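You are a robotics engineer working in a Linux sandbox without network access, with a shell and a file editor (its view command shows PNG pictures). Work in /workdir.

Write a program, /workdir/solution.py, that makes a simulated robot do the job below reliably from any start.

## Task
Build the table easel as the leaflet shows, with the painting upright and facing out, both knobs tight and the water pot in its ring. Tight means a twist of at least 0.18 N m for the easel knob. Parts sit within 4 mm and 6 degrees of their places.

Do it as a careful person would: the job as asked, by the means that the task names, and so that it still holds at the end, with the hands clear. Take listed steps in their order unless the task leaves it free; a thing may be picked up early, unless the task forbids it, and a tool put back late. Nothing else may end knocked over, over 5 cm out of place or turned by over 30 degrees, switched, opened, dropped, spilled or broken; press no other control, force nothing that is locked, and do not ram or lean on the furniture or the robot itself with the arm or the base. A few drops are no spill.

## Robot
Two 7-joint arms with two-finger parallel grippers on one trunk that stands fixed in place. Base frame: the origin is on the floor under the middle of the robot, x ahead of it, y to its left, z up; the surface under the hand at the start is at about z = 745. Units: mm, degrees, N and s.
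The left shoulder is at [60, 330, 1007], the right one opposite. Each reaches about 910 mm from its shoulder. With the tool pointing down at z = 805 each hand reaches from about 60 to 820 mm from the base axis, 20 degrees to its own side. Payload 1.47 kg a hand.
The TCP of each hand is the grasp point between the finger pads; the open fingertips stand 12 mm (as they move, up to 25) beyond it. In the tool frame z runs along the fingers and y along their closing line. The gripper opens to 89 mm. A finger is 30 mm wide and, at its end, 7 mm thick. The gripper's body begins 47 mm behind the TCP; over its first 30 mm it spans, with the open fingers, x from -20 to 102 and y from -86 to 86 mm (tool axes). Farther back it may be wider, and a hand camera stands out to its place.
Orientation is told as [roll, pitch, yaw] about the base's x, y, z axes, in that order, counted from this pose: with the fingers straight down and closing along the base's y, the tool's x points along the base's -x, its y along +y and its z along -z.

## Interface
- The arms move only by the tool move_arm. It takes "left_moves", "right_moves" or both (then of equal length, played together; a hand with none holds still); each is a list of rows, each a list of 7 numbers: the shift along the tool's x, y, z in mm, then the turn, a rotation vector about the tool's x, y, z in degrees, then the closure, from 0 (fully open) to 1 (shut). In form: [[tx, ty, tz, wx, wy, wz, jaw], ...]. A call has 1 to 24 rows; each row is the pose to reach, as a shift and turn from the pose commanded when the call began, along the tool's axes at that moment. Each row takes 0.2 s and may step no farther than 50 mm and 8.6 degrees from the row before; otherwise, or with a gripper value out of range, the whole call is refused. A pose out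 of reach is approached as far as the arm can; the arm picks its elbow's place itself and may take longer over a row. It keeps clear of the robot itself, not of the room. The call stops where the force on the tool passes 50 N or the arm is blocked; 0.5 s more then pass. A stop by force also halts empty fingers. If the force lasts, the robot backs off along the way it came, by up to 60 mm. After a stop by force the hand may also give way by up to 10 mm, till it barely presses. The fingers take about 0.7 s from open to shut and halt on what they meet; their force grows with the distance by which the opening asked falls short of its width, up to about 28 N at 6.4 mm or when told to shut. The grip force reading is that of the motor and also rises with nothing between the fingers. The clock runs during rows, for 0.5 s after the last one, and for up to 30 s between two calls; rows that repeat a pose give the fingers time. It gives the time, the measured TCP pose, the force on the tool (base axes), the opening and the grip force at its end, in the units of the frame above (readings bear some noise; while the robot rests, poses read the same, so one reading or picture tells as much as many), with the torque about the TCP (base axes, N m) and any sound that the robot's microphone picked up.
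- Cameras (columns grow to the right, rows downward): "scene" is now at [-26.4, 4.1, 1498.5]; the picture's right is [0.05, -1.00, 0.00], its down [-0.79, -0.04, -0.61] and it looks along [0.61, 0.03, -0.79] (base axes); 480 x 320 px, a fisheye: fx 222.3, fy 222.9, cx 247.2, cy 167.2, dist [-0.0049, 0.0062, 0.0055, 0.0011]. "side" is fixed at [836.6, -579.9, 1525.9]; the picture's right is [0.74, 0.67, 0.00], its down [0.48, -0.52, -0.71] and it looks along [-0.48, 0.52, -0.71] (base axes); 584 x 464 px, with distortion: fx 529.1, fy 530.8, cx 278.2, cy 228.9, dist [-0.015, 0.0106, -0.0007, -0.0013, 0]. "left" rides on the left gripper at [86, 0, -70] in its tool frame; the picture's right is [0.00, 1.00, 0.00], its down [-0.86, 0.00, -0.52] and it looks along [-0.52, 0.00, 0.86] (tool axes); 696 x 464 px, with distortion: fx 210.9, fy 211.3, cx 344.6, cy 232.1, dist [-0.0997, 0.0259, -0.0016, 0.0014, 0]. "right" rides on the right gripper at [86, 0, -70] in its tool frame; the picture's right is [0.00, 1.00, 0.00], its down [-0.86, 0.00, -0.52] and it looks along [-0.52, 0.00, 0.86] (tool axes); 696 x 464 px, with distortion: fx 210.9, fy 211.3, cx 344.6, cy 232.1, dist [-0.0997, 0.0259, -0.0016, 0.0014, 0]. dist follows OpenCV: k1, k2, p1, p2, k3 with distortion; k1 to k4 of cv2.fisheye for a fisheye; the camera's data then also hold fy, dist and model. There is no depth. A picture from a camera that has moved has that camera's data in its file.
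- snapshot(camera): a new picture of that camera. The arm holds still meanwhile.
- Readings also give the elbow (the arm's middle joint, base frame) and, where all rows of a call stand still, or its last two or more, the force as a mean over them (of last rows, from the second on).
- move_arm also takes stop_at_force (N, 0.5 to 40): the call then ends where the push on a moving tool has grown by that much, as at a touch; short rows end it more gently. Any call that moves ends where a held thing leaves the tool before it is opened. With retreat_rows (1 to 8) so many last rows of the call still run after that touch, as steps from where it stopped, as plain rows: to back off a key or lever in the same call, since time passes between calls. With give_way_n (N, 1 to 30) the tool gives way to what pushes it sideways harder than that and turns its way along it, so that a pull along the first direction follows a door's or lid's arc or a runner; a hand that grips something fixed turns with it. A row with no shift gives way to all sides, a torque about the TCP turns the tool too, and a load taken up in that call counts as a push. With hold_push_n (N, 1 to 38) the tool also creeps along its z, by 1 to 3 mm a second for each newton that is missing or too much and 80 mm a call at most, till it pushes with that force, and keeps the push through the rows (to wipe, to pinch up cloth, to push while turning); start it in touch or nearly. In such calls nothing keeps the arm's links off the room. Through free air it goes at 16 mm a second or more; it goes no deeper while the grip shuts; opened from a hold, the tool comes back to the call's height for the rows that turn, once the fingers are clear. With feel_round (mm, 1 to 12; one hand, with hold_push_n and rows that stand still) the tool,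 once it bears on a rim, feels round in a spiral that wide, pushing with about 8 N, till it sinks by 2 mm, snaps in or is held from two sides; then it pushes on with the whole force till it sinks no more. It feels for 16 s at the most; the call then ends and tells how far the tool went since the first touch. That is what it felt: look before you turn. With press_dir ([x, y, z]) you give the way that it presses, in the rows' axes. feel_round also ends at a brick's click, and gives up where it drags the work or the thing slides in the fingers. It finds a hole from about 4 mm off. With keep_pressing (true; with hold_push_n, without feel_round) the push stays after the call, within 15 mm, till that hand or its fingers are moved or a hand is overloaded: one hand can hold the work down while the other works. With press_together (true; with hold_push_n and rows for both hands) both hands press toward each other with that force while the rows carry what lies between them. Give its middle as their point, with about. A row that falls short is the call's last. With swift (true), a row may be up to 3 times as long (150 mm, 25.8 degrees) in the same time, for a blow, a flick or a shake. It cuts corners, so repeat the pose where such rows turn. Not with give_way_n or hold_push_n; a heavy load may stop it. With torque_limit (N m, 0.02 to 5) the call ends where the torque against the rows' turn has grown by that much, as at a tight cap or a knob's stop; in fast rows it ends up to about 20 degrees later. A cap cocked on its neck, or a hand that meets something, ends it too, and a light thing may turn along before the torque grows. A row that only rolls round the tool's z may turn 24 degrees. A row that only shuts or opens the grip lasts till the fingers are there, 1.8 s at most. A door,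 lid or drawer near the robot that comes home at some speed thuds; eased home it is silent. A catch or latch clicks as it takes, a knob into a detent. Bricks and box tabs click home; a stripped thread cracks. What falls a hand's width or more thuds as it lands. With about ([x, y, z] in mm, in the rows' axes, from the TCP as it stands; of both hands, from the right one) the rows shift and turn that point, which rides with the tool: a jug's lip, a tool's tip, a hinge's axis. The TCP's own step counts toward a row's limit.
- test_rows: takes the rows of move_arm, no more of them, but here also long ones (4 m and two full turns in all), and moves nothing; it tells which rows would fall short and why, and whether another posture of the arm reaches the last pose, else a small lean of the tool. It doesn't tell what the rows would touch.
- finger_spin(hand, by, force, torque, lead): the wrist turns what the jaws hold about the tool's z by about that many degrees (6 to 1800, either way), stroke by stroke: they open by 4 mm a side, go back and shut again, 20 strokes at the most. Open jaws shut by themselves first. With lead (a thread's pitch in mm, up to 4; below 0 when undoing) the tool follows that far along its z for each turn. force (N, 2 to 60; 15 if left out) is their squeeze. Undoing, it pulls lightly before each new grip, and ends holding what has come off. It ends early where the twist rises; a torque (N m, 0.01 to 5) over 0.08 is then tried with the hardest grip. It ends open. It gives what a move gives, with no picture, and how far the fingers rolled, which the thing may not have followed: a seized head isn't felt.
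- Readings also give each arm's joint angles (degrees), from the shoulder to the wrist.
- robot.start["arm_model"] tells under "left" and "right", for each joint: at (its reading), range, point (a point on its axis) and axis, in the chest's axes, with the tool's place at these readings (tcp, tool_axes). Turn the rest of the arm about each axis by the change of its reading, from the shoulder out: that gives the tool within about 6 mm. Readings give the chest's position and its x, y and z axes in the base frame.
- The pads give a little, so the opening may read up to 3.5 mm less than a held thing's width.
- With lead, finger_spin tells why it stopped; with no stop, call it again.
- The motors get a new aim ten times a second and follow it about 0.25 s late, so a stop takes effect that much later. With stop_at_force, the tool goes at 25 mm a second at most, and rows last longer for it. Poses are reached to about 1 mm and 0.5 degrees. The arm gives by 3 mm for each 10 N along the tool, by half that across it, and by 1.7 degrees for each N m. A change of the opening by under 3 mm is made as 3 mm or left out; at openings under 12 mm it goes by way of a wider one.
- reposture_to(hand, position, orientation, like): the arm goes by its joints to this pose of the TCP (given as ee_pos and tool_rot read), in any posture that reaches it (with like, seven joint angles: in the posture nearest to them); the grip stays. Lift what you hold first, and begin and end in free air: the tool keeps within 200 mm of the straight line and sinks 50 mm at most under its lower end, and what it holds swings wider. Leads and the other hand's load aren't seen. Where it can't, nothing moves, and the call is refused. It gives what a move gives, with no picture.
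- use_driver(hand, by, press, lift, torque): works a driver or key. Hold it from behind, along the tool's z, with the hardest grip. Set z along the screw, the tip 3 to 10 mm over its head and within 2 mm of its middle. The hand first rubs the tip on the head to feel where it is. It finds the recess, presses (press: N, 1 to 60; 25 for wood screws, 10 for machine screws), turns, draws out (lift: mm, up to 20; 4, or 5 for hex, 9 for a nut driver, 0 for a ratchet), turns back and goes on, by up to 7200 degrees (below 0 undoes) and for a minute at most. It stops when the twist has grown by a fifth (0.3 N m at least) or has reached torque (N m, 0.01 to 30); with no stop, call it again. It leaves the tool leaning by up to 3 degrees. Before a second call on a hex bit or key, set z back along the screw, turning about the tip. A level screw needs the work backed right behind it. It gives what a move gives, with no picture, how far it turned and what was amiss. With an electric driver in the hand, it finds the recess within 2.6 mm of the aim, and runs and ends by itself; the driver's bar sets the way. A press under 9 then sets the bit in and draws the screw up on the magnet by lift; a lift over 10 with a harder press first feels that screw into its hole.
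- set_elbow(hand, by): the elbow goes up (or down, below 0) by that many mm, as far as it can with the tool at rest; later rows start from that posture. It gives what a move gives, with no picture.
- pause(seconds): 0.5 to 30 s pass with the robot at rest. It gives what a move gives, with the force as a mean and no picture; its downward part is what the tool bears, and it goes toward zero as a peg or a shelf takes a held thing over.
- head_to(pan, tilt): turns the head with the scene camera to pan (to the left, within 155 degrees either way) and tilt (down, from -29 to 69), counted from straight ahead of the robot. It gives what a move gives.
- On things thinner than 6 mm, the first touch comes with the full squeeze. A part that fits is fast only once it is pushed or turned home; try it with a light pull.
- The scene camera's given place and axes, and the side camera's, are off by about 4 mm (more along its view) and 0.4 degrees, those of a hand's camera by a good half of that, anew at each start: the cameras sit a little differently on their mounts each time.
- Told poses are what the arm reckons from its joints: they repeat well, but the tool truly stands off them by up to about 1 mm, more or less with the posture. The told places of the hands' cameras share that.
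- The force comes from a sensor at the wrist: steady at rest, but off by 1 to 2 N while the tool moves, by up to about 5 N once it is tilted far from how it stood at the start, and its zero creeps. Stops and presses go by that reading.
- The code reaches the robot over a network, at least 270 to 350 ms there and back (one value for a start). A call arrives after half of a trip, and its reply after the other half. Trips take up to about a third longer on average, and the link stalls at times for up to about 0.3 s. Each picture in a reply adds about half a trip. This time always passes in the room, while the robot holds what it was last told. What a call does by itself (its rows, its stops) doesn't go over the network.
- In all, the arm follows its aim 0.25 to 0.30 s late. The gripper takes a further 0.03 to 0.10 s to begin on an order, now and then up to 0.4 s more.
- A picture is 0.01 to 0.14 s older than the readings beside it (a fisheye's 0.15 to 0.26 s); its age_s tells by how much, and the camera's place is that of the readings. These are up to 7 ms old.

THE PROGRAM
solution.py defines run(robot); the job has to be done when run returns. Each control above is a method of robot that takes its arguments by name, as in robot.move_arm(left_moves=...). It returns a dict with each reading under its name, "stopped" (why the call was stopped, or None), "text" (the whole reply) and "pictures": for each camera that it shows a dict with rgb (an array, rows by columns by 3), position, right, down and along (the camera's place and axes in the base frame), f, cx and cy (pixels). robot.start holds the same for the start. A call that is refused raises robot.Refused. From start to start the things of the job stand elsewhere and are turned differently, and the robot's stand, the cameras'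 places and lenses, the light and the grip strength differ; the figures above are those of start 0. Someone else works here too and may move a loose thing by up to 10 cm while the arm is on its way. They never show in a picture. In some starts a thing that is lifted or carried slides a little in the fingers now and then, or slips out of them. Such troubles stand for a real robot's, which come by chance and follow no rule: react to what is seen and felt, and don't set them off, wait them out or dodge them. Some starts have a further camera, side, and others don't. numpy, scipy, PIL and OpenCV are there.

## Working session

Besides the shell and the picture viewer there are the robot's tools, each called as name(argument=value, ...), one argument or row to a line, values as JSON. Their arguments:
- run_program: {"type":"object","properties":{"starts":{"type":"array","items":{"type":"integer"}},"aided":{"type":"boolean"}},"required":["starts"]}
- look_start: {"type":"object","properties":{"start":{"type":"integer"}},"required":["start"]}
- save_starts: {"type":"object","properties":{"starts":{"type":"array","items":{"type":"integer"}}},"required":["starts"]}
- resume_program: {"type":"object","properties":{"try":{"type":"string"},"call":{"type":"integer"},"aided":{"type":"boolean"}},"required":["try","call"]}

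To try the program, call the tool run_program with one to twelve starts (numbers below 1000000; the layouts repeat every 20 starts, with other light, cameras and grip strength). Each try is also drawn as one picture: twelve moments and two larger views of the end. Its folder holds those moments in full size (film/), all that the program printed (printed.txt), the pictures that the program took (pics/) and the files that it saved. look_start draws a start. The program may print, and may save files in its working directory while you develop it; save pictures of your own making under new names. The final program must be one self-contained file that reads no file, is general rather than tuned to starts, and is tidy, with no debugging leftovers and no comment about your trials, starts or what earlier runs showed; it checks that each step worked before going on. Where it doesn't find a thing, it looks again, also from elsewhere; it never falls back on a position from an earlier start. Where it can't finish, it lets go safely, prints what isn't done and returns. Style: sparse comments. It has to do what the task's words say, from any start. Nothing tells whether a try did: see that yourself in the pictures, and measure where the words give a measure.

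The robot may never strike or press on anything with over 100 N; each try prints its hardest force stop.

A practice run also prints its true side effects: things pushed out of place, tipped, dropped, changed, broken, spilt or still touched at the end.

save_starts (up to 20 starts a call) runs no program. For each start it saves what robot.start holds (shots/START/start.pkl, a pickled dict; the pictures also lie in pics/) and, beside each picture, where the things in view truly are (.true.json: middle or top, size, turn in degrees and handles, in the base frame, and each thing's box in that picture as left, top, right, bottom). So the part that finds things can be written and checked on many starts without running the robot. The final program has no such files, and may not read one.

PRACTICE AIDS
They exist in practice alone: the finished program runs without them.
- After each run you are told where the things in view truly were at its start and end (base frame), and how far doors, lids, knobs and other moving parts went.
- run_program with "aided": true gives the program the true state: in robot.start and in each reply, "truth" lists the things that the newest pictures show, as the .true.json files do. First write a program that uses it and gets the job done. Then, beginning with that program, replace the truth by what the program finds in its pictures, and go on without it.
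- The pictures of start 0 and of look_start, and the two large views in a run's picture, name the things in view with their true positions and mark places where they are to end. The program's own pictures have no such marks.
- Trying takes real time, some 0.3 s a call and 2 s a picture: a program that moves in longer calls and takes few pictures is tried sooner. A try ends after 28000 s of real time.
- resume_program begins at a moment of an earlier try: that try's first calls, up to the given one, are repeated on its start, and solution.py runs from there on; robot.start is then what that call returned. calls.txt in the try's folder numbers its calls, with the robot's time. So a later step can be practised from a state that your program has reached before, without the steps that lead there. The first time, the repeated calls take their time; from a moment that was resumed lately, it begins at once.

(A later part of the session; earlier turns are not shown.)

```bash
cd /workdir; cat dev/src/g_bench.py dev/src/h_handling.py
```

```text
# ---------------------------------------------------------------- the table and the ways across it

KIT = {BASE: 1, UPRIGHT: 2, PAINTING: 1, LEDGE: 1, CLAMP: 1, RAIL: 1, POT: 1, RISER: 2, KNOB: 2}
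LEAST_MERIT = {PAINTING: 0.16, POT: 0.26, UPRIGHT: 0.33, BASE: 0.35, RAIL: 0.38}
AREA, OVERHEAD, STUD_TIP = ((150, -620), (860, 580)), TABLE + 300, 243.5
STATIONS = {"left": ((390, 330), (520, 370), (580, 60), (320, 110)),
            "right": ((300, -340), (600, -350), (540, -130), (360, -70))}
UNSEEN = Obstacle([box(190, 1100, -900, 900, 0, 265)])


class Bench:
    """What is known of the things on the table: parts of the kit, boards, and fixtures to keep clear of."""

    def __init__(self, robot):
        self.arms = [Arm(robot, hand) for hand in HANDS]
        self.first_views = [arm.look(robot.start) for arm in self.arms]
        self.parts, self.boards, self.fixtures = [], [], [Thing(UNSEEN, shift(z=TABLE))]
        self.spots, self.refuted = [], []
        self.station_shifts, self.chance, self.wary_drives = itertools.cycle((0, 45, -45)), np.random.default_rng(0), 0

    def loose(self, kind):
        return [part for part in self.parts if part.kind is kind and part.seat is None]

    def built_in(self, *kinds):
        return [part for part in self.parts if part.seat is not None and part.kind in (kinds or KIT)]

    def standing(self, *besides):
        return [part for part in self.parts if part not in besides and all(part is not arm.load for arm in self.arms)]

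    @property
    def base(self):
        if not self.loose(BASE):
            raise Mishap("the base is not to be seen")
        return self.loose(BASE)[0]

    def move_base(self, pose):
        self.base.pose = pose
        for part in self.built_in():
            part.pose = pose @ part.seat

    def gaps(self, arm, poses, balls, ignored=None):
        """For each pose, how far each ball of the hand and forearm is from anything else; and the balls' radii."""
        links = arm.posture(poses)[0]
        centres = np.concatenate([balls[:, :3] @ poses[:, :3, :3].mT + poses[:, None, :3, 3], links], 1).reshape(-1, 3)
        sizes = np.r_[balls[:, 3], np.full(links.shape[1], 55.0)]
        radii = np.tile(sizes, len(poses))
        gaps = np.minimum(centres[:, 2] - radii - TABLE - 18 * (radii > 20), 50)
        idle = self.arms[arm is self.arms[0]]
        others = [Thing(IDLE_HAND, idle.aside), Thing(SHOULDER, shift(*idle.shoulder))]
        for thing in self.standing(ignored) + self.boards + self.fixtures + others:
            local = apply(inverse(thing.pose), centres)
            near = gap_to(thing.kind.bounds[None], local) - radii < gaps
            gaps[near] = np.minimum(gaps[near], gap_to(thing.kind.hull, local[near]) - radii[near])
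        return gaps.reshape(len(poses), -1), sizes

    def awkwardness(self, arm, poses, balls, ignored=None):
        """For each pose, 0 where it is easy, a few where it is tight, and over 100 where it can't be taken."""
        listed = np.reshape(poses, (-1, 4, 4))
        limits, (gaps, radii) = arm.posture(listed)[2], self.gaps(arm, listed, balls, ignored)
        tight = ramp(gaps, 2 + 0.8 * radii, -2).max(1)
        cost = (2 * (limits ** 2).sum(1) + 5 * tight ** 2 + 8 * ramp(gaps.min(1), 1, -2)
                + 100 * (np.maximum(limits.max(1), tight) >= 1))
        return cost.reshape(np.shape(poses)[:-2])

    @staticmethod
    def cover(arm):
        if arm.load:
            return np.r_[hand_balls(arm.read("width")), load_balls(arm.load.kind, arm.hold)]
        return hand_balls(arm.opening)

    def routes(self, arm, goal):
        """Ways to the goal, short and low ones first. The hand turns the way that its last joint allows."""
        def counts(way):
            legs = np.diff(way, axis=0)
            return np.ceil(np.maximum(length(legs[:, :3]) / 35, length(legs[:, 3:]) / 6.5) - 0.01).astype(int)

        def effort(way):
            if arm.load:
                return counts(way) @ ((way[1:, 2] + way[:-1, 2]) / 2 - TABLE) ** 2
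            return length(np.diff(way[:, :3], axis=0)).sum()

        start, end = (np.r_[pose[:3, 3], lean_and_yaw(pose)] for pose in (arm.aim, goal))
        spin = arm.roll - arm.posture(goal[None])[1][0] + arm.bearing(end[:3]) - arm.bearing(start[:3])
        end[6] = start[6] + spin + wrap(end[6] - start[6] - spin)
        straight, low = np.array([start, start, (start + end) / 2, end, end]), max(start[2], end[2])
        heights = [low] + [z for z in TABLE + np.arange(120, 420, 35) if z > low + 10]
        plain, detours = [straight], np.r_[circle(90, 0, 6), circle(190, 0, 6)]
        for z, detour in itertools.product(heights, [np.zeros(3), *detours]):
            plain.append(straight.copy())
            plain[-1][1:4, 2] = z
            plain[-1][2, :3] += detour
        for detour, share in itertools.product(detours, (0.4, 1) if arm.load and end[2] > start[2] + 60 else ()):
            plain.append(np.array([start, start, end, end, end]))
            plain[-1][3, :3] += detour
            plain[-1][2, :3] = start[:3] + share * (plain[-1][3] - start)[:3] * [1, 1, 0]
        winding = np.tile(straight, (400, 1, 1))
        winding[:, 1:4, :2] += self.chance.normal(0, [[45], [130], [45]], (400, 3, 2)) * np.linspace([[0.8]], 3, 400)
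        winding[:, 1:4, 2] += self.chance.uniform(0, [200, 280, 200], (400, 3))
        winding[:, 1:4, 3:6] *= self.chance.uniform(-0.5, 1, (400, 3, 1))
        for way in sorted(plain, key=effort) + list(winding):
            steps = [step for a, b, count in zip(way, way[1:], counts(way)) for step in np.linspace(a, b, count + 1)[1:]]
            yield np.array([placed(turn(step[3:6]) @ turn(EZ, step[6]) @ DOWN, step[:3]) for step in steps[:-1] + [end]])

    def route(self, arm, goal):
        balls, best, best_margin = self.cover(arm), None, -99
        ends = np.array([arm.aim, goal])
        at_ends = self.gaps(arm, ends, balls)[0].min(1)
        for poses in self.routes(arm, goal):
            if arm.posture(poses)[2][:, :2].max() < 1:
                gaps = self.gaps(arm, poses, balls)[0].min(1)
                wanted = (at_ends - 2 + 0.15 * length(poses[:, None, :3, 3] - ends[:, :3, 3])).min(1)
                margin = (gaps - np.minimum(wanted, 18)).min()
                if margin >= 0:
                    return poses
                if margin > best_margin and (gaps > np.minimum(wanted, 4)).all():
                    best, best_margin = poses, margin
        if best is None:
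            self.sidestep(arm)
            raise Mishap(f"there is no free way for the {arm.hand} hand")
        return best

    def sidestep(self, arm):
        """Feels its way to an easier pose nearby."""
        steps = self.chance.normal([0, 0, 30], [40, 40, 15], (12, 3))
        ways = np.array([[shift(*share * step) @ arm.aim for share in (0.4, 0.7, 1)] for step in steps])
        arm.go(ways[self.awkwardness(arm, ways, self.cover(arm)).sum(1).argmin(), -1], step=5, stop_at_force=4)

    def drive(self, arm, goal):
        """Takes the hand to the goal. For a while after a bump it goes slowly and by feel."""
        for last in (False, False, True):
            self.wary_drives -= 1
            stopped = arm.play(self.route(arm, goal), **{"stop_at_force": 6} if self.wary_drives > 0 else {})
            if not stopped:
                break
            if length(arm.read("wrist_force")) > 9 or "force" in str(arm.reply["stopped"]):
                self.wary_drives = 6
                arm.go(raised(arm.aim, 40), step=5, stop_at_force=8)
                self.sidestep(arm)
                arm.look()
                raise Mishap(f"the {arm.hand} hand met something on its way")
            self.sidestep(arm)
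            if last:
                raise Mishap(f"the {arm.hand} hand is held up on its way")
        astray = distance(arm.aim, arm.pose) > 1.5 or angle_between(arm.aim, arm.pose) > 0.8
        arm.aim = blend(arm.aim, arm.pose, 1 if astray else 0.25)

    def park(self, arm):
        if distance(arm.aim, arm.aside) > 10:
            self.drive(arm, arm.aside)
            arm.raise_elbow()

    def travel(self, arm, goal):
        self.park(self.arms[arm is self.arms[0]])
        for _ in range(2):
            if arm.wound_up:
                self.park(arm)
            self.drive(arm, goal)
            if not arm.wound_up:
                break

    def look_from(self, arm, poses, count):
        """Views from the first of the poses that can be taken, if need be from higher up."""
        choices = np.array([[raised(pose, height) for height in (0, 30, 70, 120, 170)] for pose in poses])
        costs = self.awkwardness(arm, choices, self.cover(arm)) + (1.2 if arm.load else 0.4) * np.arange(5)
        views = []
        for i in np.argsort(np.maximum(costs.min(1), 2), kind="stable")[:count]:
            if costs[i].min() < 100:
                self.travel(arm, choices[i, costs[i].argmin()])
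                if not arm.opening and not arm.load:
                    arm.grip(OPEN)
                views.append(arm.look())
        return views or [arm.look()]

    def overview(self):
        """Views of the whole table, each time from other places."""
        views, offset = [], next(self.station_shifts)
        for arm in self.arms:
            stations = [tool_pose([x - offset, y + arm.side * offset, OVERHEAD], 180) for x, y in STATIONS[arm.hand]]
            views += self.look_from(arm, stations, len(stations))
        return views

    def take_stock(self, chart, kinds, fallen=False):
        """Finds what is missing of these kinds. What a close look has refuted counts for less."""
        for kind in kinds:
            self.parts = [part for part in self.parts if part.merit or part not in self.loose(kind)]
            missing = KIT[kind] - sum(part.kind is kind for part in self.parts)
            refuted = [thing for thing in self.refuted if thing.kind is kind]
            found = chart.find(kind, missing + len(refuted), self.parts, fallen) if missing else []
            self.parts += sorted(found, key=lambda thing: -thing.merit * (1.5 + has_room(thing, refuted)))[:missing]

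    def find_tall_parts(self, chart):
        """Starts the stock afresh with the base, the uprights in their holder and the painting in its slot."""
        self.parts = self.loose(BASE)
        self.take_stock(chart, [BASE])
        for rack in chart.find(RACK, 1, self.parts):
            self.parts += [Thing(UPRIGHT, rack.pose @ shift(*place), rack.merit) for place in IN_RACK]
            self.parts.append(Thing(HOLDER, rack.pose))
        self.take_stock(chart, (UPRIGHT, PAINTING))
        self.parts += [Thing(SLOT, painting.pose) for painting in self.loose(PAINTING)]

    def survey(self):
        for arm in self.arms:
            self.park(arm)
        views = self.overview()
        self.parts = []
        self.find_tall_parts(Chart(views, *AREA))
        self.fixtures = find_leaflet(self.first_views + views)
        for arm in reversed(self.arms):
            self.calibrate(arm)
        chart = Chart(views, *AREA)
        self.boards = [Thing(BOARD, flat([*board.middle[:2], TABLE], yaw_of(board.pose)))
                       for board in chart.find(BOARD, 2, [])]
        self.find_tall_parts(chart)
        self.take_stock(chart, KIT)
        self.fixtures += chart.cloth()
        self.spots = [spot for spot in chart.bare_spots()
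                      if all(gap_to(BOARD.hull, apply(inverse(board.pose), [spot])) > 45 for board in self.boards)]
        self.spots += [apply(board.pose, [x, y, 8]) for board in self.boards for x in range(-80, 81, 40) for y in (-62, 62)]
        return True

    def calibrate(self, arm):
        """Finds how the camera sits on its mount, from views of the base all round."""
        base, stations = self.base, []
        for roll, pitch in ((0, -12), (120, 0), (55, 18), (-55, 18), (-120, 0)):
            yaw = arm.bearing(base.middle) + 180 + roll
            stations.append(tool_pose(base.middle, yaw, pitch) @ shift(0, 0, -150))
        views = self.look_from(arm, stations, len(stations))
        marks = lattice([BASE.bounds], 80)

        def misses(change, seen):
            found = [apply(view.told @ twist(change[:6]) @ pose, marks) for view, pose in zip(views, seen)]
            return np.r_[np.ravel(found - apply(base.pose @ twist(change[6:]), marks)) / 0.5, change[:6] / slack(2.5, 0.3)]

        for _ in range(2):
            seen = [inverse(view.pose) @ fit(BASE, base.pose, [view]) for view in views]
            change = least_squares(misses, np.zeros(12), loss="soft_l1", x_scale="jac", args=(seen,)).x
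            arm.mount[0], pose = twist(change[:6]), base.pose @ twist(change[6:])
            base.pose = flat(pose[:3, 3], yaw_of(pose))

    def locate(self, arm, thing, yaw):
        """Looks closely for the thing round about its last place. Gives the views."""
        kind, middle = thing.kind, thing.middle
        above = [tool_pose(middle + 165 * EZ, way) for way in (yaw, arm.bearing(middle) + 180)]
        offsets = (0, 50), (-30, -50), (60, 0), (-70, 0), (50, 90), (50, -90), (-70, 90), (-70, -90)
        offsets = apply(turn(EZ, 50 * max(thing.tries - 1, 0)), np.c_[offsets, np.zeros(8)])
        views = self.look_from(arm, [pose @ shift(*offset) for pose in above for offset in offsets], 2 + thing.fallen)
        known = self.standing(thing) if kind is not BASE else self.standing(thing, *self.built_in())
        best, least, reach = polish(thing, views, outlines(known)), LEAST_MERIT.get(kind, 0.44), 150 + kind.radius
        best.merit *= has_room(best, [other for other in known if other.kind is kind])
        for fallen, enough in ((False, 1 if kind.fold == ROUND else SURE), (True, least + 0.05 + 0.2 * thing.fallen)):
            if best.merit < enough:
                chart = Chart(views, middle[:2] - reach, middle[:2] + reach)
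                chart.top[:] = 1
                found = [polish(other, views, outlines(known)) for other in chart.find(kind, 1, known, fallen)]
                best = max([best] + [other for other in found if has_room(other, known)], key=lambda other: other.merit)
        thing.merit = best.merit * (best.merit > least)
        if not thing.merit:
            self.refuted.append(Thing(kind, thing.pose))
            raise Mishap(f"the {kind.name} is no longer where it was")
        thing.pose = best.pose
        return views

    def check_base(self, arm, views):
        """Brings the base's pose up to date. Tells whether it still stood where it was."""
        base, others = self.base, outlines(self.standing(self.base))
        pose = fit(BASE, base.pose, views, slack([5, 5, 2], [0.05, 0.05, 3]), others=others)
        share, shown = agreement(BASE, pose, views, others)
        last_share, last_shown = agreement(BASE, pose, views[-1:], others)
        stayed = (share > 0.3 or shown < 20) and (last_share > 0.25 or last_shown < 30)
        if stayed:
            base.pose = blend(base.pose, raised(pose, (base.pose - pose)[2, 3]), ramp(shown, 30, 120))
< truncated lines 274-286 >
...se = sweep(STUD, [self.base.pose @ shift(*foot + offset) for offset in offsets], views, others)
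            pose = fit(STUD, pose, views, slack([1, 1, 0.3], [0.01, 0.01, 2]), (1.5, 1.5), others)
            tip = apply(inverse(self.base.pose) @ pose, [0, 0, 237.5])
            upright.seat = placed(aligning(EZ, unit(tip - foot)), foot)
        self.move_base(self.base.pose)


# ---------------------------------------------------------------- picking up and setting down

Grasp = collections.namedtuple("Grasp", "pose width opening cost leeway", defaults=[0])


def grasps(width, places, pitches, margins=(20, 11)):
    """Grasps across a part's y. A place is x, y and the height down to which the fingers reach."""
    found = []
    for (i, (x, y, z)), pitch, yaw, (j, margin) in itertools.product(enumerate(places), pitches, (0, 180),
                                                                     enumerate(margins)):
        height = z + 15 * (np.cos(np.radians(pitch)) + abs(np.sin(np.radians(pitch))))
        pose = tool_pose([x, y, height], yaw, pitch) @ shift(z=15 - reach_of_tips(width))
        found.append(Grasp(pose, width, width + margin, 1.2 * i + 0.8 * j + abs(pitch) / 25))
    return found


def rolling_grasps(kind, quarters):
    width = np.ptp(kind.bounds[:, 1])
    return [Grasp(tool_pose(kind.middle, 0, 90 * quarters + pitch) @ shift(z=5 - reach_of_tips(width)),
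                  width, width + margin, abs(pitch) / 25 + (margin < 20))
            for pitch in (0, -15, 15) for margin in (20, 11)]


def side_grasps(width, heights):
    """Grasps for a post that lies on the table."""
    return [Grasp(tool_pose([0, 0, z], 0, pitch) @ turn(EZ, yaw) @ shift(z=beyond - reach_of_tips(width)),
                  width, width + 20, 4.0)
            for z in heights for pitch, beyond in ((50, -5), (65, -1), (80, 3)) for yaw in (0, 180)]


def lying(kind, face, lean=(0, 0, 0)):
    rest = turn(lean) @ FACES[face]
    return shift(*-apply(rest, kind.middle)[:2], -kind.lowest(rest)) @ rest


def best_face(kind, tool, width):
    """Of the faces on which a hand can set the thing down, the one that leaves the least to do; and how much that is."""
    balls, choices = hand_balls(width), []
    for face, rolls in enumerate((1, 0, 9, 0, 0, 0) if kind is UPRIGHT else (0, 1, 2, 1, 2, 2)):
        pose = lying(kind, face) @ tool
        too_low = (apply(pose, balls[:, :3])[:, 2] < balls[:, 3] + np.where(balls[:, 3] > 20, 22, -4)).any()
        choices.append((20 * too_low + (1 if kind.radius < SMALL else rolls) + (1 + pose[2, 2]) / 4, face))
    return min(choices)


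@functools.cache
def spare_grasps(kind, face, lean=(0, 0, 0)):
    """Grasps all over a thing that lies on that face, to shift it or to turn it over."""
    found, cells = [], lattice(kind.hull, 2)
    for yaw in range(0, 360, 90):
        frame = turn(EZ, yaw) @ lying(kind, face, lean)
        points = apply(frame, cells)
        low, high = points.min(0) - 1, points.max(0) + 1
        places = [*lattice([box(low[0], high[0], 0, 0, 0, high[2])], 27)] + [high[2] * EZ] * bool(kind.radius < SMALL)
        for place, pitch in itertools.product(places if high[1] - low[1] < 68 else [], range(-75, 76, 15)):
            beyond = min(7, (place[2] - 1.5 - 15 * abs(np.sin(np.radians(pitch)))) / np.cos(np.radians(pitch)))
            tips = tool_pose(place, 0, pitch) @ shift(z=beyond)
            x, y, z = apply(inverse(tips), points).T
            held = y[(np.abs(x) < 14) & (np.abs(z + 16) < 15)]
            if beyond < -3 or not len(held) or np.ptp(held) < 7:
                continue
            width, area = np.ptp(held) + 2, 2 * min((held < held.min() + 3.9).sum(), (held > held.max() - 3.9).sum())
            tool = inverse(frame) @ tips @ shift(0, (held.min() + held.max()) / 2, -reach_of_tips(width))
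            balls = hand_balls(width + 20)
            if area > 60 and (gap_to(kind.hull, apply(tool, balls[:, :3])) > balls[:, 3] + 3).all():
                cost = (8 * best_face(kind, tool, width)[0] + length(place - (low + high) / 2) / 25 + abs(pitch) / 40
                        + 400 / area)
                found += [Grasp(tool, width, width + margin, cost + extra) for margin, extra in ((20, 0), (10, 1))]
    return sorted(found, key=lambda grasp: grasp.cost)


def rescue_grasps(kind, face, up):
    """Sets of grasps, each more far-fetched than the last. With leeway, the fingers have to make room for themselves."""
    small, lean = kind.radius < SMALL, tuple(turn_vector(aligning(apply(FACES[face], up), EZ)))
    special = rolling_grasps(kind, face) if face and small else BY_THE_WALL if kind is RISER else []
    yield special + spare_grasps(kind, face)
    for way in [lean, *circle(18, 0, 4 * small)]:
        yield spare_grasps(kind, face, tuple(way))
    for leeway in (16, 30):
        yield [grasp._replace(leeway=leeway) for grasp in spare_grasps(kind, face, lean)]


FACES = [turn(EY, -90 * quarters) for quarters in range(4)] + [turn(EX, 90), turn(EX, -90)]
PITCHES = (0, -12, 12, -25, 25)
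BY_THE_WALL = [grasp._replace(pose=about((0, 12, 19), turn(EX, roll)) @ grasp.pose, cost=grasp.cost + abs(roll) / 4)
               for grasp in grasps(8, [(0, 12, 16)], (38, -38, 52, -52), (7,)) for roll in (0, -16, 16)]
GRASPS = {UPRIGHT: grasps(15, [(0, 0, 180)], PITCHES, (26,)) + side_grasps(15, (150, 110, 185)),
          RISER: grasps(32, [(0, 0, 5), (0, 0, 12), (9, 0, 5)], PITCHES),
          LEDGE: grasps(56, [(0, -10, 4), (0, -10, 10)], PITCHES),
          PAINTING: grasps(13, [(0, 0, 86)], PITCHES, (26,)),
          CLAMP: grasps(26, [(0, 0, 20)], PITCHES),
          RAIL: grasps(24, [(0, 0, -3), (0, 0, 2)], PITCHES),
          KNOB: grasps(28, [(0, 0, 6), (0, 0, 11)], (0,)),
          POT: grasps(34, [(0, 0, 18)], (0, -15, 15, -25, 25, 35))}


class Handler(Bench):
    def pick_costs(self, arm, thing, grasp):
        """How awkward the grasp is for each of the thing's like turns."""
        tools = [thing.pose @ alike @ grasp.pose for alike in thing.kind.alike]
        ways = [[tool @ shift(z=-back) for back in (0, 12, 30, 65)] + [raised(tool, 45)] for tool in tools]
        lean, opening = np.array([1 + tool[2, 2] for tool in tools]), max(grasp.opening - grasp.leeway, 0)
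        balls = np.unique(np.r_[hand_balls(opening), hand_balls(min(opening, grasp.width))], axis=0)
        failures = np.array([sum(angle_between(tool, other) < 20 for other in thing.failed_grasps) for tool in tools])
        return self.awkwardness(arm, ways, balls, thing).max(1) + 4 * lean + 2 * failures ** 4

    def place_costs(self, arm, thing, grasp, step):
        """For each of the thing's like turns, how awkward the step is, and how far above its seat the hand ends."""
        way = np.array([self.base.pose @ shift(*offset) @ step.seat for offset in step.way])
        tools = way @ np.array(thing.kind.alike)[:, None] @ grasp.pose
        costs = np.maximum.accumulate(self.awkwardness(arm, tools, hand_balls(grasp.width + 12), thing), axis=1)
        costs = costs + np.where(step.way[:, 2] > step.slide, 1000, 0.025 * step.way[:, 2])
        return costs.min(1), step.way[costs.argmin(1), 2]

    def choose(self, thing, choices, step=None):
        """The easiest way to take the thing: its cost, the arm, the grasp and the thing's like turn."""
        best = np.inf, self.arms[0], GRASPS[thing.kind][0], np.eye(4)
        for grasp, arm in itertools.product(sorted(choices, key=lambda grasp: grasp.cost), self.arms):
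            if grasp.cost < best[0]:
                costs = self.pick_costs(arm, thing, grasp) + grasp.cost + ramp(arm.side * thing.middle[1], 0, -200)
                if step and costs.min() < min(best[0], 100):
                    costs = costs + self.place_costs(arm, thing, grasp, step)[0].min()
                if costs.min() < best[0]:
                    best = costs.min(), arm, grasp, thing.kind.alike[costs.argmin()]
        return best

    def plan(self, thing, step):
        """How to take the thing, and whether that lets the step follow at once."""
        kind = thing.kind
        if kind in (RISER, RAIL) and tilt_of(thing.pose) > 120:
            thing.pose = thing.pose @ about(kind.middle, turn(EX, 180))
        thing.pose = max(thing.pose @ kind.alike, key=lambda pose: pose[2, 0])
        face = int(np.argmax([turned[2, :3] @ thing.pose[2, :3] for turned in FACES]))
        direct = self.choose(thing, GRASPS[kind] if face == 0 or kind is UPRIGHT else [], step)
        tightness = self.pick_costs(direct[1], thing, direct[2]).min() + 50 * (len(thing.failed_grasps) >= 2)
        if direct[0] < 100 and tightness < 9:
            return *direct, True
        for choices in rescue_grasps(kind, face, thing.pose[2, :3]):
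            spare = self.choose(thing, choices)
            if min(direct[0], spare[0]) < 100:
                break
        return (*direct, True) if direct[0] < 100 and tightness < spare[0] + 3 else (*spare, False)

    def inspect(self, thing, step):
        """Looks closely at the thing with the hand that is likely to take it."""
        for _ in range(2):
            middle, (_, arm, grasp, alike, _) = thing.middle, self.plan(thing, step)
            views = self.locate(arm, thing, lean_and_yaw(thing.pose @ alike @ grasp.pose)[3])
            if length(thing.middle - middle) < 50:
                break
        return views

    def fetch(self, thing, step, views):
        """Picks the thing up for the step, or lays it where it can be picked up for it."""
        kind, others = thing.kind, outlines(self.standing(thing))
        cost, arm, grasp, alike, ready = self.plan(thing, step)
        if cost >= 100:
            raise Mishap(f"no hand can get at the {kind.name}")
        thing.pose, arm.opening = thing.pose @ alike, grasp.opening
        self.travel(arm, thing.pose @ grasp.pose @ shift(z=-65))
        views = views + [arm.look()]
        thing.pose = levelled(best_fit(kind, [thing.pose], views, others, slack(3, 3)), views, others).pose
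        if likeness(kind, thing.pose, views[-1:], others)[0] < 0.4 * thing.merit:
            raise Mishap(f"the {kind.name} has moved")
        tool = thing.pose @ grasp.pose
        arm.go(tool @ shift(z=-55))
        arm.go(tool, step=5, stop_at_force=5)
        if distance(arm.pose, tool) < 4:
            arm.grip(0)
        held = abs(arm.read("width") + 0.5 - grasp.width) < (3.5 if ready else 7)
        if held:
            clearness = arm.take(thing, inverse(grasp.pose @ shift(*(inverse(tool) @ arm.pose)[:3, 3] * [1, 0, 1])), others)
            held = clearness > 0.6 * thing.merit or kind.radius < SMALL or thing.failed_grasps
        if not held:
            arm.let_go(grasp.opening, arm.aim @ shift(z=-65))
            thing.failed_grasps.append(tool)
            raise Mishap(f"the fingers missed the {kind.name}")
        thing.fallen, thing.failed_grasps = False, []
        self.lift(arm)
        if not ready:
            self.lay_ready(arm)

    def lift(self, arm):
        """Lifts the load clear of what is round it. If it slides instead, it is put back."""
        kind, start, hold, width = arm.load.kind, arm.aim, arm.hold, arm.read("width")
        slants = np.r_[[EZ], circle(0.6, 1)][:1 if kind in (UPRIGHT, PAINTING) else None]
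        heights, lifts = np.arange(0, 250, 10), []
        for slant in slants:
            way = np.array([shift(*height * slant) @ start for height in heights])
            gaps = np.minimum(self.gaps(arm, way, self.cover(arm))[0].min(1), 6)
            end = np.argmax((heights > 30 + 0.4 * kind.radius) * (1 + (gaps > 0)))
            narrowing = (np.maximum.accumulate(gaps) - gaps)[:end].max()
            lifts.append((narrowing + 6 * length(slant[:2]) + 20 * (arm.posture(way[:end])[2].max() >= 1), way[end]))
        arm.go(min(lifts, key=lambda lift: lift[0])[1], step=12)
        arm.look()
        if abs(arm.read("width") - width) > 3 or distance(hold, arm.hold) > 20:
            arm.go(start, step=3, stop_at_force=2.5)
            arm.load.fallen = True
            arm.let_go(width + 20, arm.aim @ shift(z=-50))
            raise Mishap(f"the {kind.name} slid in the fingers")

    def free_spot(self, arm, face, sweep):
        """A frame with room for the load on that face and for the hand in these poses; if it can be, for the next grasp."""
        rest, cover, hand = lying(arm.load.kind, face), self.cover(arm), hand_balls(min(arm.read("width") + 30, OPEN))
        tool, regrasp = rest @ inverse(arm.hold), raised(rest @ spare_grasps(arm.load.kind, face)[0].pose, 6)
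        best, least = None, 100
        for spot in self.spots:
            far = length(spot[:2] - [430, 0]) / 250 + length((spot - arm.load.middle)[:2]) / 400
            if far < least:
                frames = np.array([[flat(spot, yaw)] for yaw in range(0, 360, 30)])
                costs = (self.awkwardness(arm, frames @ [raised(tool, 12), raised(tool, 50)], cover).max(1) + far
                         + self.awkwardness(arm, frames @ [raised(pose, 6) for pose in (tool, *sweep)], hand).max(1)
                         + np.min([self.awkwardness(any_arm, frames[:, 0] @ regrasp, hand) for any_arm in self.arms],
                                  axis=0, initial=6))
                if costs.min() < least:
                    best, least = frames[costs.argmin(), 0], costs.min()
        if best is None:
            raise Mishap(f"there is no room to lay the {arm.load.kind.name} down")
        return best

    def lay_ready(self, arm):
        """Lays the load on a free spot. A small thing that lies wrong is there rolled upright between the fingertips."""
        thing, kind, width = arm.load, arm.load.kind, arm.read("width")
        face = best_face(kind, inverse(arm.hold), width)[1]
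        rolls = face if kind.radius < SMALL and face < 3 and arm.hold[1, 1] > 0.9 else 0

        def arc(start, end, height):
            return [tool_pose(height * EZ, 0, pitch) @ shift(z=3 - reach_of_tips(width))
                    for pitch in np.linspace(start, end, int(abs(end - start) / 7.5) + 2)]

        def height(face):
            return apply(lying(kind, face), kind.middle)[2]

        clear = max(16, height(0) + 1, height(1) + 1)
        spot = self.free_spot(arm, face, arc(-32, 58, clear)[::3] if rolls else ())
        rest = spot @ lying(kind, face)
        self.travel(arm, raised(rest, 50) @ inverse(arm.hold))
        arm.look()
        arm.feel(raised(rest, 25))
        arm.feel(raised(rest, -12))
        pitch = -np.degrees(np.arcsin(arm.aim[:3, 2] @ spot[:3, 0]))
        for left in range(rolls, 0, -1):
            arm.grip(width + 7)
            arm.go(*spot @ (arc(pitch, -32, clear + 1) + arc(-32, -32, height(left))))
            arm.grip(0)
            arm.go(*spot @ (arc(-32, 58, clear + 10) + arc(58, 58, clear)))
            pitch = 58
        arm.let_go(width + 14, raised(arm.aim @ shift(z=-40), 20))
        thing.pose = spot @ lying(kind, face - rolls)
```

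```bash
cd /workdir/dev; timeout 500 python3 t33.py; ls ../runs | tail -20
```

```text
22_61 [-1.4 -0.3 -0.1 -1.1 -0.2 -0.4  0.2 -0.7 -0.4] lean -0.9 est -0.5 dB -0.6 P [-2.4 -0.9 -1. ] B -0.9
22_65 [-0.1 -0.9  0.4  0.2 -0.6 -0.2 -0.1 -0.1 -0.6] lean -0.2 est -0.4 dB 0.3 P [0.8 0.3 0.2] B 0.1
22_66 [-0.7  0.7  0.7  1.1  0.7  1.2  1.3  1.3  1.2] lean -0.0 est 0.6 dB -0.0 P [-1.4  1.2  1.2] B -1.1
22_72 [ 1.5  0.5  0.1 -0.3  0.3  0.2 -0.  -0.7 -0.4 -0.5 -0.5 -1.1] lean -0.2 est -0.6 dB 0.4 P [ 1.5 -0.6 -0.6] B -0.3
22_73 [ 0.8  0.2  0.8 -0.   0.2  0.6  1.1  0.2  0.5] lean 0.0 est 0.3 dB 0.3 P [1.  1.8 1.6] B -0.8
22_74 [ 2.1  0.2 -0.  -0.7 -0.3 -0.2 -0.1 -0.1 -0.2] lean 0.1 est -0.8 dB 0.6 P [2.8 1.9 1.7] B 1.3
22_75 [-2.1 -0.7 -0.1  0.1 -0.4  0.5  0.5  0.5  0.1] lean 0.1 est -0.1 dB 0.3 P [-2.5 -0.3  0.6] B -0.7
22_78 [ 0.2  0.2  0.1 -0.3 -0.1 -0.   0.3 -0.8 -0.1] lean -0.1 est 0.3 dB -0.1 P [0.4 0.9 0.9] B -0.6
23_80 [-1.1 -0.1  0.6  0.5  0.3  0.5  0.5  0.6 -0. ] lean 0.0 est -0.0 dB 0.8 P [-0.1  1.  -0.1] B -1.3
23_82 [-0.7 -0.6  0.5 -0.3  0.   0.4  0.3  0.4 -0.1] lean 0.2 est -0.3 dB 0.0 P [-0.7  0.   1. ] B -0.1
23_83 [1.1 1.9 2.  2.4 2.4 2.2 2.6 2.6 2.4] lean 0.0 est 1.6 dB 0.3 P [1.3 3.1 3.1] B 0.4
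23_87 [-0.8 -0.6 -1.  -0.7 -0.7 -0.5 -0.9 -1.  -1.1] lean -0.0 est -0.9 dB 0.5 P [-1.7 -0.9 -0.9] B -1.1
23_88 [-0.7 -0.4 -0.4 -0.6 -0.6 -0.1 -0.3  0.6  0.5  1.1  1.   0.6] lean -0.1 est -0.1 dB 0.9 P [-0.2  1.7  1.7] B -0.3
23_90 [-1.   0.8 -0.1  1.2  1.4  1.3  1.5  1.6  1.7] lean -0.1 est 1.0 dB 0.7 P [-0.4  1.7  2.1] B -0.4
23_96 [-0.5 -0.1 -0.4  0.1  0.6  0.3  0.5  0.5  0.3] lean -0.1 est -0.0 dB 0.4 P [0.1 0.8 1.8] B 0.1
23_99 [-0.1  0.8  1.1  0.7  0.6  0.7  0.9  1.4  1.6  1.9  1.8  1.8] lean -0.0 est 0.9 dB 0.6 P [-0.1  2.4  2.4] B -0.8
24_100 [-0.5 -0.5  0.2 -0.4  0.3 -0.   0.6  0.6 -0.4] lean 0.1 est -0.1 dB 0.4
24_101 [-0.2 -0.6 -0.6 -0.2 -0.5 -0.6  0.   0.   0.8] lean 0.0 est -0.6 dB 0.5
24_104 [-3.3 -0.2 -0.1  0.2  0.6  0.7  1.1  0.2  0.5] lean 0.2 est 0.4 dB 0.0
24_109 [-2.4 -1.  -0.3 -0.7 -0.5 -0.4 -0.1 -0.8 -0.6] lean -0.1 est -1.2 dB 0.3
24_110 [ 0.4 -0.5 -0.2 -0.1 -0.1 -0.  -0.3 -0.3  0.1] lean -0.1 est -1.1 dB -0.0
24_113 [2.1 1.7 1.8 2.2 2.1 2.4 2.9 2.8 2.9] lean 0.4 est 2.4 dB 0.3
24_117 [-0.6 -0.3  0.3 -0.  -0.2  0.4  0.4  0.5  0.1] lean 0.2 est 0.9 dB 0.4
27_102 [-2.3 -0.  -0.  -0.2 -0.6 -0.   0.3  0.3 -0.4] lean 0.1 est -0.0 dB 0.7
27_103 [0.7 0.7 0.5 0.9 0.8 0.8 1.5 1.  0.8] lean 0.2 est 0.8 dB 0.3
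27_105 [-0.9 -1.1 -0.8 -0.8 -0.7 -0.7 -0.3 -0.4 -0.7] lean 0.0 est -0.1 dB -0.0
27_106 [0.4 0.6 0.5 1.4 1.6 1.5 1.4 1.4 1. ] lean -0.1 est 1.1 dB 0.5
27_107 [1.7 0.4 1.6 1.2 0.7 1.8 1.9 1.9 1.3] lean -0.4 est 1.2 dB 0.2
27_108 [-0.4 -0.8 -0.4 -0.2 -0.8 -0.9 -1.2 -1.2 -0.8] lean 0.0 est 0.2 dB 0.2
27_112 [ 0.6 -0.4 -0.2  0.3  0.1 -0.6 -0.1  0.  -0. ] lean -0.7 est -0.9 dB 0.3
27_114 [-1.  -0.3 -0.1 -0.6  0.1 -0.1 -0.1  0.  -0.1] lean -0.0 est 0.2 dB 0.2
023_start96
023_start99
024_start100
024_start101
024_start104
024_start109
024_start110
024_start111
024_start113
024_start117
025_start111
026_start111
027_start102
027_start103
027_start105
027_start106
027_start107
027_start108
027_start112
027_start114
```

```bash
cd /workdir; cat dev/src/f_arm.py; sed -n 268,290p dev/src/g_bench.py; cat dev/dv.py
```

```text
# ---------------------------------------------------------------- the arms

OPEN, UPPER_ARM, FOREARM, WRIST_OFFSET, HAND_LENGTH = 88.8, 297.7, 351.2, 76.0, 247.0
SLIDING = slack([3, 0.3, 3], [0.3, 2, 0.3])
IDLE_HAND = Obstacle([box(-60, 120, -80, 80, -300, 25)])
SHOULDER = Obstacle([box(-100, 100, -70, 70, -260, 110), box(-70, 70, -100, 100, -260, 110)])


class Mishap(Exception):
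    """A step went wrong and may be tried again."""


class Defeat(Exception):
    """A step can't be done."""


def reach_of_tips(width):
    return np.sqrt(55 ** 2 - (width / 2 - 8.9) ** 2) - 30


def hand_shape(width):
    """What the hand hides from its camera."""
    tip, half = reach_of_tips(width), width / 2
    return Obstacle([box(-16, 16, s * half, s * (half + 14), tip - 40, tip) for s in SIDES]
                    + [box(-14, 14, s * 0.85 * half, s * (half + 46), -70, tip - 38) for s in SIDES]
                    + [box(-20, 32, -54, 54, -150, -42)])


def hand_balls(width):
    """Balls (x, y, z, radius) that cover the gripper, its camera and the wrist."""
    tip, half = reach_of_tips(width), width / 2
    side = np.array([(x, half + 3.5, tip - 3.5, 3.5) for x in (-12, -4, 4, 12)]
                    + [(x, half + 6.5, tip - z, 7) for x in (-8.5, 0, 8.5) for z in (14, 24, 34)]
                    + [(0, half + 11, tip - 46, 15), (0, half + 26, tip - 61, 17), (5, 29, -70, 27), (0, 18, -110, 38)])
    return np.r_[side, side * [1, -1, 1, 1], [(5, 0, -70, 27), (-39, 0, -91, 24), (92, 0, -79, 26), (60, 0, -105, 22),
                                              (0, 0, -150, 45), (0, 0, -195, 55), (0, 0, -250, 58)]]


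def load_balls(kind, hold):
    cells = apply(hold, lattice([kind.bounds], 16))
    return np.c_[cells, np.full(len(cells), 9.0)]


class Arm:
    """aim is the commanded pose, load the thing in the fingers and hold its pose in the tool's axes."""

    def __init__(self, robot, hand):
        self.robot, self.hand, self.reply = robot, hand, robot.start
        model = robot.start["arm_model"][hand]
        self.shoulder = robot.start["chest position"] + np.array(model["point"][0]) @ robot.start["chest axes"]
        self.side, self.sense = np.sign(self.shoulder[1]), np.sign(np.dot(model["axis"][6], model["tool_axes"][2]))
        self.mount, self.aim, self.opening = [np.eye(4)], self.pose, OPEN
        self.aside = tool_pose([250, self.side * 530, TABLE + 315], 180)
        self.load = self.hold = self.sighting = self.clearness = None

    def read(self, name):
        return np.array(self.reply[f"{self.hand}_{name}"], float)

    @property
    def pose(self):
        roll, pitch, yaw = self.read("tool_rot")
        return flat(self.read("ee_pos"), yaw) @ turn(EY, pitch) @ turn(EX, roll) @ DOWN

    @property
    def roll(self):
        return self.sense * self.read("joint angles")[6]

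    @property
    def wound_up(self):
        """Whether the elbow has swung so far that the first joint is near its end."""
        return abs(self.read("joint angles")[0]) > 140

    def bearing(self, point):
        return heading(point - self.shoulder)

    def posture(self, poses):
        """With the elbow up: points on the forearm, the last joint's roll, and how near the arm is to its limits."""
        x, z = poses[:, :3, 0], poses[:, :3, 2]
        flange = poses[:, :3, 3] - HAND_LENGTH * z - self.shoulder
        forearm = unit(flange * [1, 1, 0])
        for _ in range(4):
            out = across(forearm, z)
            wrist = flange - WRIST_OFFSET * out
            span, line = length(wrist), unit(wrist)
            up = across(EZ, line)
            dip = np.arccos(np.clip((FOREARM ** 2 + span ** 2 - UPPER_ARM ** 2) / (2 * FOREARM * span), -1, 1))[:, None]
            forearm = np.cos(dip + 0.22) * line - np.sin(dip + 0.22) * up
        to_elbow = FOREARM * (np.sin(dip) * up - np.cos(dip) * line)
        links = self.shoulder + wrist[:, None] + np.linspace(0, 0.6, 4)[:, None] * to_elbow[:, None]
        roll = np.degrees(np.arctan2(dot(np.cross(out, x), z), dot(out, x)))
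        limits = np.c_[ramp(span, 585, 644), ramp(span, 230, 100), ramp(dot(forearm, z), 0.85, 0.99),
                       ramp(dot(across(z, forearm), across(up, forearm)), -0.4, 0.3), ramp(np.abs(roll), 110, 160)]
        return links, roll, limits

    def call(self, control, **arguments):
        try:
            self.reply = control(**arguments)
        except self.robot.Refused as refusal:
            raise Mishap(f"a move of the {self.hand} arm was refused") from refusal

    def raise_elbow(self):
        if abs(self.read("joint angles")[2]) > 20:
            with contextlib.suppress(Mishap):
                self.call(self.robot.set_elbow, hand=self.hand, by=300)

    def play(self, poses, **limits):
        """Runs through the poses, a row each. Tells whether it was stopped on the way."""
        for first in range(0, len(poses), 24):
            start, batch = self.aim, poses[first:first + 24]
            steps = [inverse(start) @ pose for pose in batch]
            rows = np.array([[*step[:3, 3], *turn_vector(step), 1 - self.opening / OPEN] for step in steps])
            self.call(self.robot.move_arm, **{self.hand + "_moves": rows.tolist()}, **limits)
            self.aim, stopped = batch[-1], self.reply["stopped"]
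            if stopped and "row's line" in stopped:
                way = (self.aim - start)[:3, 3]
                self.aim = blend(start, self.aim, (self.pose - start)[:3, 3] @ way / (way @ way + 1e-6))
            if distance(self.aim, self.pose) > 6 or angle_between(self.aim, self.pose) > 4:
                self.aim, stopped = self.pose, True
            elif stopped and "row's line" not in stopped:
                self.aim = self.pose
            if self.load:
                self.check_grip()
            if stopped:
                return True
        return False

    def check_grip(self):
        """An upright that slides down in the fingers may be caught by its stud."""
        if "left the tool" in str(self.reply["stopped"]):
            self.call(self.robot.pause, seconds=0.5)
        load, width = self.load, self.read("width")
        if width < 3:
            self.load, pose = None, self.pose @ self.hold
            load.pose, load.fallen = raised(pose, TABLE + 8 - load.kind.lowest(pose)), True
            raise Mishap(f"the {load.kind.name} slipped out of the fingers")
        drop = 221 - apply(inverse(self.hold), reach_of_tips(width) * EZ)[2]
        if load.kind is UPRIGHT and width < 12 and drop > 20:
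            self.hold, self.sighting = self.hold @ shift(z=-drop), self.sighting @ shift(z=-drop)
            raise Mishap("the upright has slid in the fingers")

    def go(self, *goals, step=40.0, **limits):
        poses = [self.aim]
        for goal in goals:
            start = poses[-1]
            count = int(max(distance(start, goal) / step, angle_between(start, goal) / 8)) + 1
            poses += [blend(start, goal, (i + 1) / count) for i in range(count)]
        return self.play(poses[1:], **limits)

    def put(self, *goals, **limits):
        """Takes the load through these poses."""
        return self.go(*[goal @ inverse(self.hold) for goal in goals], **limits)

    def feel(self, goal, force=2.5, step=2.0):
        """Takes the load toward the goal till it touches. Tells how far above the goal it ends."""
        self.put(goal, step=step, stop_at_force=force)
        return (self.pose @ self.hold - goal)[2, 3]

    def spin(self, by, step, sink=0.0, **limits):
        """Sinks along the tool's z, then rolls round it."""
        start = self.aim @ shift(z=sink)
        return self.play([start @ turn(EZ, angle) for angle in np.linspace(0, by, int(abs(by) / step) + 2)], **limits)

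    def grip(self, opening):
        if opening and self.load:
            self.load.pose, self.load = self.pose @ self.hold, None
        self.opening = min(opening, OPEN)
        self.play([self.aim])

    def let_go(self, opening, *retreat):
        self.grip(opening)
        self.go(*retreat, step=20)

    def take(self, thing, hold, others):
        """Notes where the thing shows in the fingers before it is lifted. Tells how clearly."""
        view = self.look()
        others = others + [view.blockers.pop()[:2]]
        pose = fit(thing.kind, self.pose @ hold, [view], SLIDING, (5, 3, 1.5), others)
        self.load, self.hold, self.sighting = thing, hold, inverse(view.pose) @ pose
        self.clearness = agreement(thing.kind, pose, [view], others)[0]
        return self.clearness

    def look(self, reply=None):
        view = View((reply or self.robot.snapshot(camera=self.hand))["pictures"][self.hand], self.mount)
        hand = hand_shape(self.read("width")), self.pose
        if self.load:
            self.follow_load(view, [hand])
            view.blockers.append((self.load.kind, self.load.pose, 2.5))
        view.blockers.append((*hand, 2.5))
        return view

    def follow_load(self, view, hand):
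        """If the load no longer shows where it did when it was taken, finds how it has slid in the fingers."""
        kind, before, tool = self.load.kind, view.pose @ self.sighting, self.pose

        def share(pose):
            return agreement(kind, pose, [view], hand)[0]

        def slide(drop, pivot):
            return about(tool[:3, 3], turn(tool[:3, 1], pivot)) @ shift(z=-drop)

        near, far = (0.82, (0, 6, 12), (0,), 1, 0.8), (0.5, range(0, 60, 7), (0, -6, 6, -12, 12, -20, 20), 2, 0.6)
        for doubt, drops, pivots, freedom, enough in (near, far):
            if share(before) < doubt * self.clearness:
                starts = [fit(kind, slide(drop, pivot) @ before, [view], 1.7 * SLIDING, (12, 7), hand)
                          for drop in drops for pivot in pivots]
                slid = best_fit(kind, [before] + starts, [view], hand, freedom * SLIDING).pose
                if share(slid) > max(enough * self.clearness, share(before) + 0.1):
                    drop = (apply(before, kind.middle) - apply(slid, kind.middle))[2]
                    change = slide(drop, 0) if kind.radius < SMALL else slid @ inverse(before)
                    self.hold, self.sighting = inverse(tool) @ change @ tool @ self.hold, inverse(view.pose) @ slid
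                    break
        self.load.pose = tool @ self.hold
        pose = fit(BASE, base.pose, views, slack([5, 5, 2], [0.05, 0.05, 3]), others=others)
        share, shown = agreement(BASE, pose, views, others)
        last_share, last_shown = agreement(BASE, pose, views[-1:], others)
        stayed = (share > 0.3 or shown < 20) and (last_share > 0.25 or last_shown < 30)
        if stayed:
            base.pose = blend(base.pose, raised(pose, (base.pose - pose)[2, 3]), ramp(shown, 30, 120))
        else:
            self.locate(arm, base, lean_and_yaw(arm.aim)[3])
        self.move_base(base.pose)
        return stayed

    def check_studs(self, views):
        """The uprights have play in their sockets: finds how they lean."""
        for upright in self.built_in(UPRIGHT):
            foot, others = upright.seat[:3, 3], outlines(self.standing(upright))
            offsets = sorted(lattice([square(0, 0, 13, 0, 0)], 0.52), key=length)
            if agreement(STUD, upright.pose, views, others)[1] < 20:
                continue
            pose = sweep(STUD, [self.base.pose @ shift(*foot + offset) for offset in offsets], views, others)
            pose = fit(STUD, pose, views, slack([1, 1, 0.3], [0.01, 0.01, 2]), (1.5, 1.5), others)
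            tip = apply(inverse(self.base.pose) @ pose, [0, 0, 237.5])
            upright.seat = placed(aligning(EZ, unit(tip - foot)), foot)
        self.move_base(self.base.pose)
import glob,sys,pickle,time
sys.path.insert(0,'/workdir/dev')
from viz import load,save,grid,rect,loadpic
for _f in sorted(glob.glob('/workdir/dev/src/*.py')): exec(compile(open(_f).read(),_f,'exec'))
np.set_printoptions(suppress=True,linewidth=200,precision=2)
def draw(view,items,s=3,pad=25,found=True,others=(),gamma=1):
    px=np.concatenate([view.project(apply(p,sh.points)) for sh,p in items])
    lo=np.maximum(px.min(0)-pad,0).astype(int); hi=np.minimum(px.max(0)+pad,view.rgb.shape[1::-1]).astype(int)
    if (hi-lo<5).any(): return np.zeros((10,10,3),np.uint8)
    if s>20: s=s/max(hi-lo)
    im=cv2.resize(view.rgb[lo[1]:hi[1],lo[0]:hi[0]],None,fx=s,fy=s,interpolation=cv2.INTER_CUBIC)
    im=(255*(im/255.)**gamma).astype(np.uint8)
    f=lambda q: tuple(np.round(((q-lo+.5)*s-.5)*16).astype(int))
    for sh,p in items:
        e=Edges(view,sh,p,2.5,others)
        for q,m,st in zip(view.project(apply(p,e.points)),e.found,e.strength):
            if found and st>.3: cv2.line(im,f(q),f(m),(255,0,0),1,cv2.LINE_AA,4)
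            cv2.circle(im,f(q),12,(0,255,0) if st>.3 else (0,120,255),-1,cv2.LINE_AA,4)
    return im
def lines(shape,vp,reach=3,minw=6):
    """per model edge: least-squares offset from (view,pose) pairs"""
    G={}
    for v,P in vp:
        e=Edges(v,shape,P,reach); miss,w,g=e.misses(P); g=g@P[:3,:3]
        for p,m,gg,st,wt in zip(e.points,miss,g,e.strength,e.weights):
            i=np.argmin(length(shape.points-p))
            if length(shape.points[i]-p)>1e-6: continue
            t=shape.tangents[i]; ax=np.argmax(abs(t))
            if abs(t[ax])<.99999: continue
            G.setdefault((ax,*[round(float(p[k]),1) if k!=ax else None for k in range(3)]),[]).append((*gg,m,st*wt))
    for k,r in sorted(G.items(),key=lambda a:str(a[0])):
        r=np.array(r); w=r[:,4].copy()
        if w.sum()<minw: continue
        for _ in range(8):
            A=r[:,:3]; d=np.linalg.solve(A.T@(w[:,None]*A)+np.eye(3)*.05,A.T@(w*r[:,3])); res=r[:,3]-A@d; w=r[:,4]/(1+(res/.4)**2)
        print('xyz'[k[0]],[None if a is None else a for a in k[1:]],'->',[None if a is None else round(float(a+b),1) for a,b in zip(k[1:],d)],'n',int(w.sum()),'res',round(float(np.median(abs(res))),2))
if 'hand_shape' not in globals(): exec(open('/workdir/dev/ex.py').read().split('import pickle')[0])
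def rd(st,h):
    T=np.eye(4); T[:3,:3]=Rotation.from_euler('xyz',st[h+'_tool_rot'],degrees=True).as_matrix(); return placed(T@DOWN,st[h+'_ee_pos'])
def lv(f,mount=None,h=None):
    p=load(f); h=h or p['hand']; v=View(p,mount or [p.get('mount',np.eye(4))]); v.hand=h; st=p['state']; v.tool=rd(st,h); v.state=st; v.truth=p.get('truth'); v.aim=p.get('aim')
    v.blockers=[(hand_shape(st[h+'_width']),v.tool,2.5)]; return v
def tpose(truth,name,shape,i=0):
    t=sorted([t for t in truth if t['name']==name],key=lambda t:t['centre'][1])[i]
    return flat(t['centre'],t['yaw'])@shift(*-shape.middle)
cv2.setNumThreads(1)
def rdir(r): a,b=r.split('_'); return f'/workdir/runs/{int(a):03d}_start{b}'
@functools.cache
def tape(r,upto=1500):
    f=open(rdir(r)+'/tape.pkl','rb'); o=[]
    while len(o)<=upto:
        try: o.append(pickle.load(f))
        except Exception: break
    return o
def state(r,n):
    class U(pickle.Unpickler):
        def persistent_load(s,k): return None if k in('none','robot') else globals()[k]
    b=Builder.__new__(Builder); d,b.call=U(open(rdir(r)+f'/state{n}.pkl','rb')).load(); b.__dict__.update(d); return b
def snaps(r,a,b): return [i for i,(n,k,q) in enumerate(tape(r)) if n=='snapshot' and a<=i<=b]
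def stepsnaps(r,n):
    import os
    return snaps(r,state(r,n).call+1,state(r,n+1).call if os.path.exists(rdir(r)+f'/state{n+1}.pkl') else 9999)
def tv(r,i):
    n,k,q=tape(r)[i]; h=k['camera']; p=dict(q['pictures'][h]); p['rgb']=cv2.imdecode(p['rgb'],1)
    st=[x for _,_,x in tape(r)[:i] if h+'_ee_pos' in x][-1]
    v=View(p,state(r,0).arms[h=='right'].mount); v.tool=rd(st,h); v.blockers=[(hand_shape(st[h+'_width']),v.tool,2.5)]; v.truth=q.get('truth'); v.hand=h; v.n=i; return v
def near(truth,name,kind,point):
    t=min([t for t in truth if t['name'].endswith(name)],key=lambda t:length(np.array(t['centre'])-point))
    return flat(t['centre'],t['yaw'])@shift(*-kind.middle)
def crop(v,point,r=30,s=4):
    c=v.project(np.array(point,float)); M=np.array([[s,0,-(c[0]-r)*s],[0,s,-(c[1]-r)*s]]); return cv2.warpAffine(v.rgb,M,(int(2*r*s),int(2*r*s)),flags=cv2.INTER_CUBIC)
KN={k.name:k for k in KIT}
def unsh(k): return KN[k] if isinstance(k,str) else Obstacle(k)
def unv(d,blockers=True):
    v=View({**d['pic'],'rgb':cv2.imdecode(d['pic']['png'],1)},[d['mount']]); v.truth=d['truth']; v.n=d['n']
    if blockers: v.blockers=[(unsh(k),p,m) for k,p,m in d['blockers']]
    return v
def samples(pat='*'): return [s for f in sorted(glob.glob(f'/tmp/rp_{pat}.pkl')) for s in pickle.load(open(f,'rb'))]
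TN={'base':'base','upright':'upright','riser':'block','ledge':'ledge','painting':'painting','clamp bar':'bar','head rail':'rail','knob':'knob','water pot':'pot'}
def tru(v,kind,pose):
    c=[u for u in v.truth if u['name'].endswith(TN[kind.name])]
    return min(c,key=lambda u:length(apply(pose,kind.middle)-u['centre'])) if c else None
```

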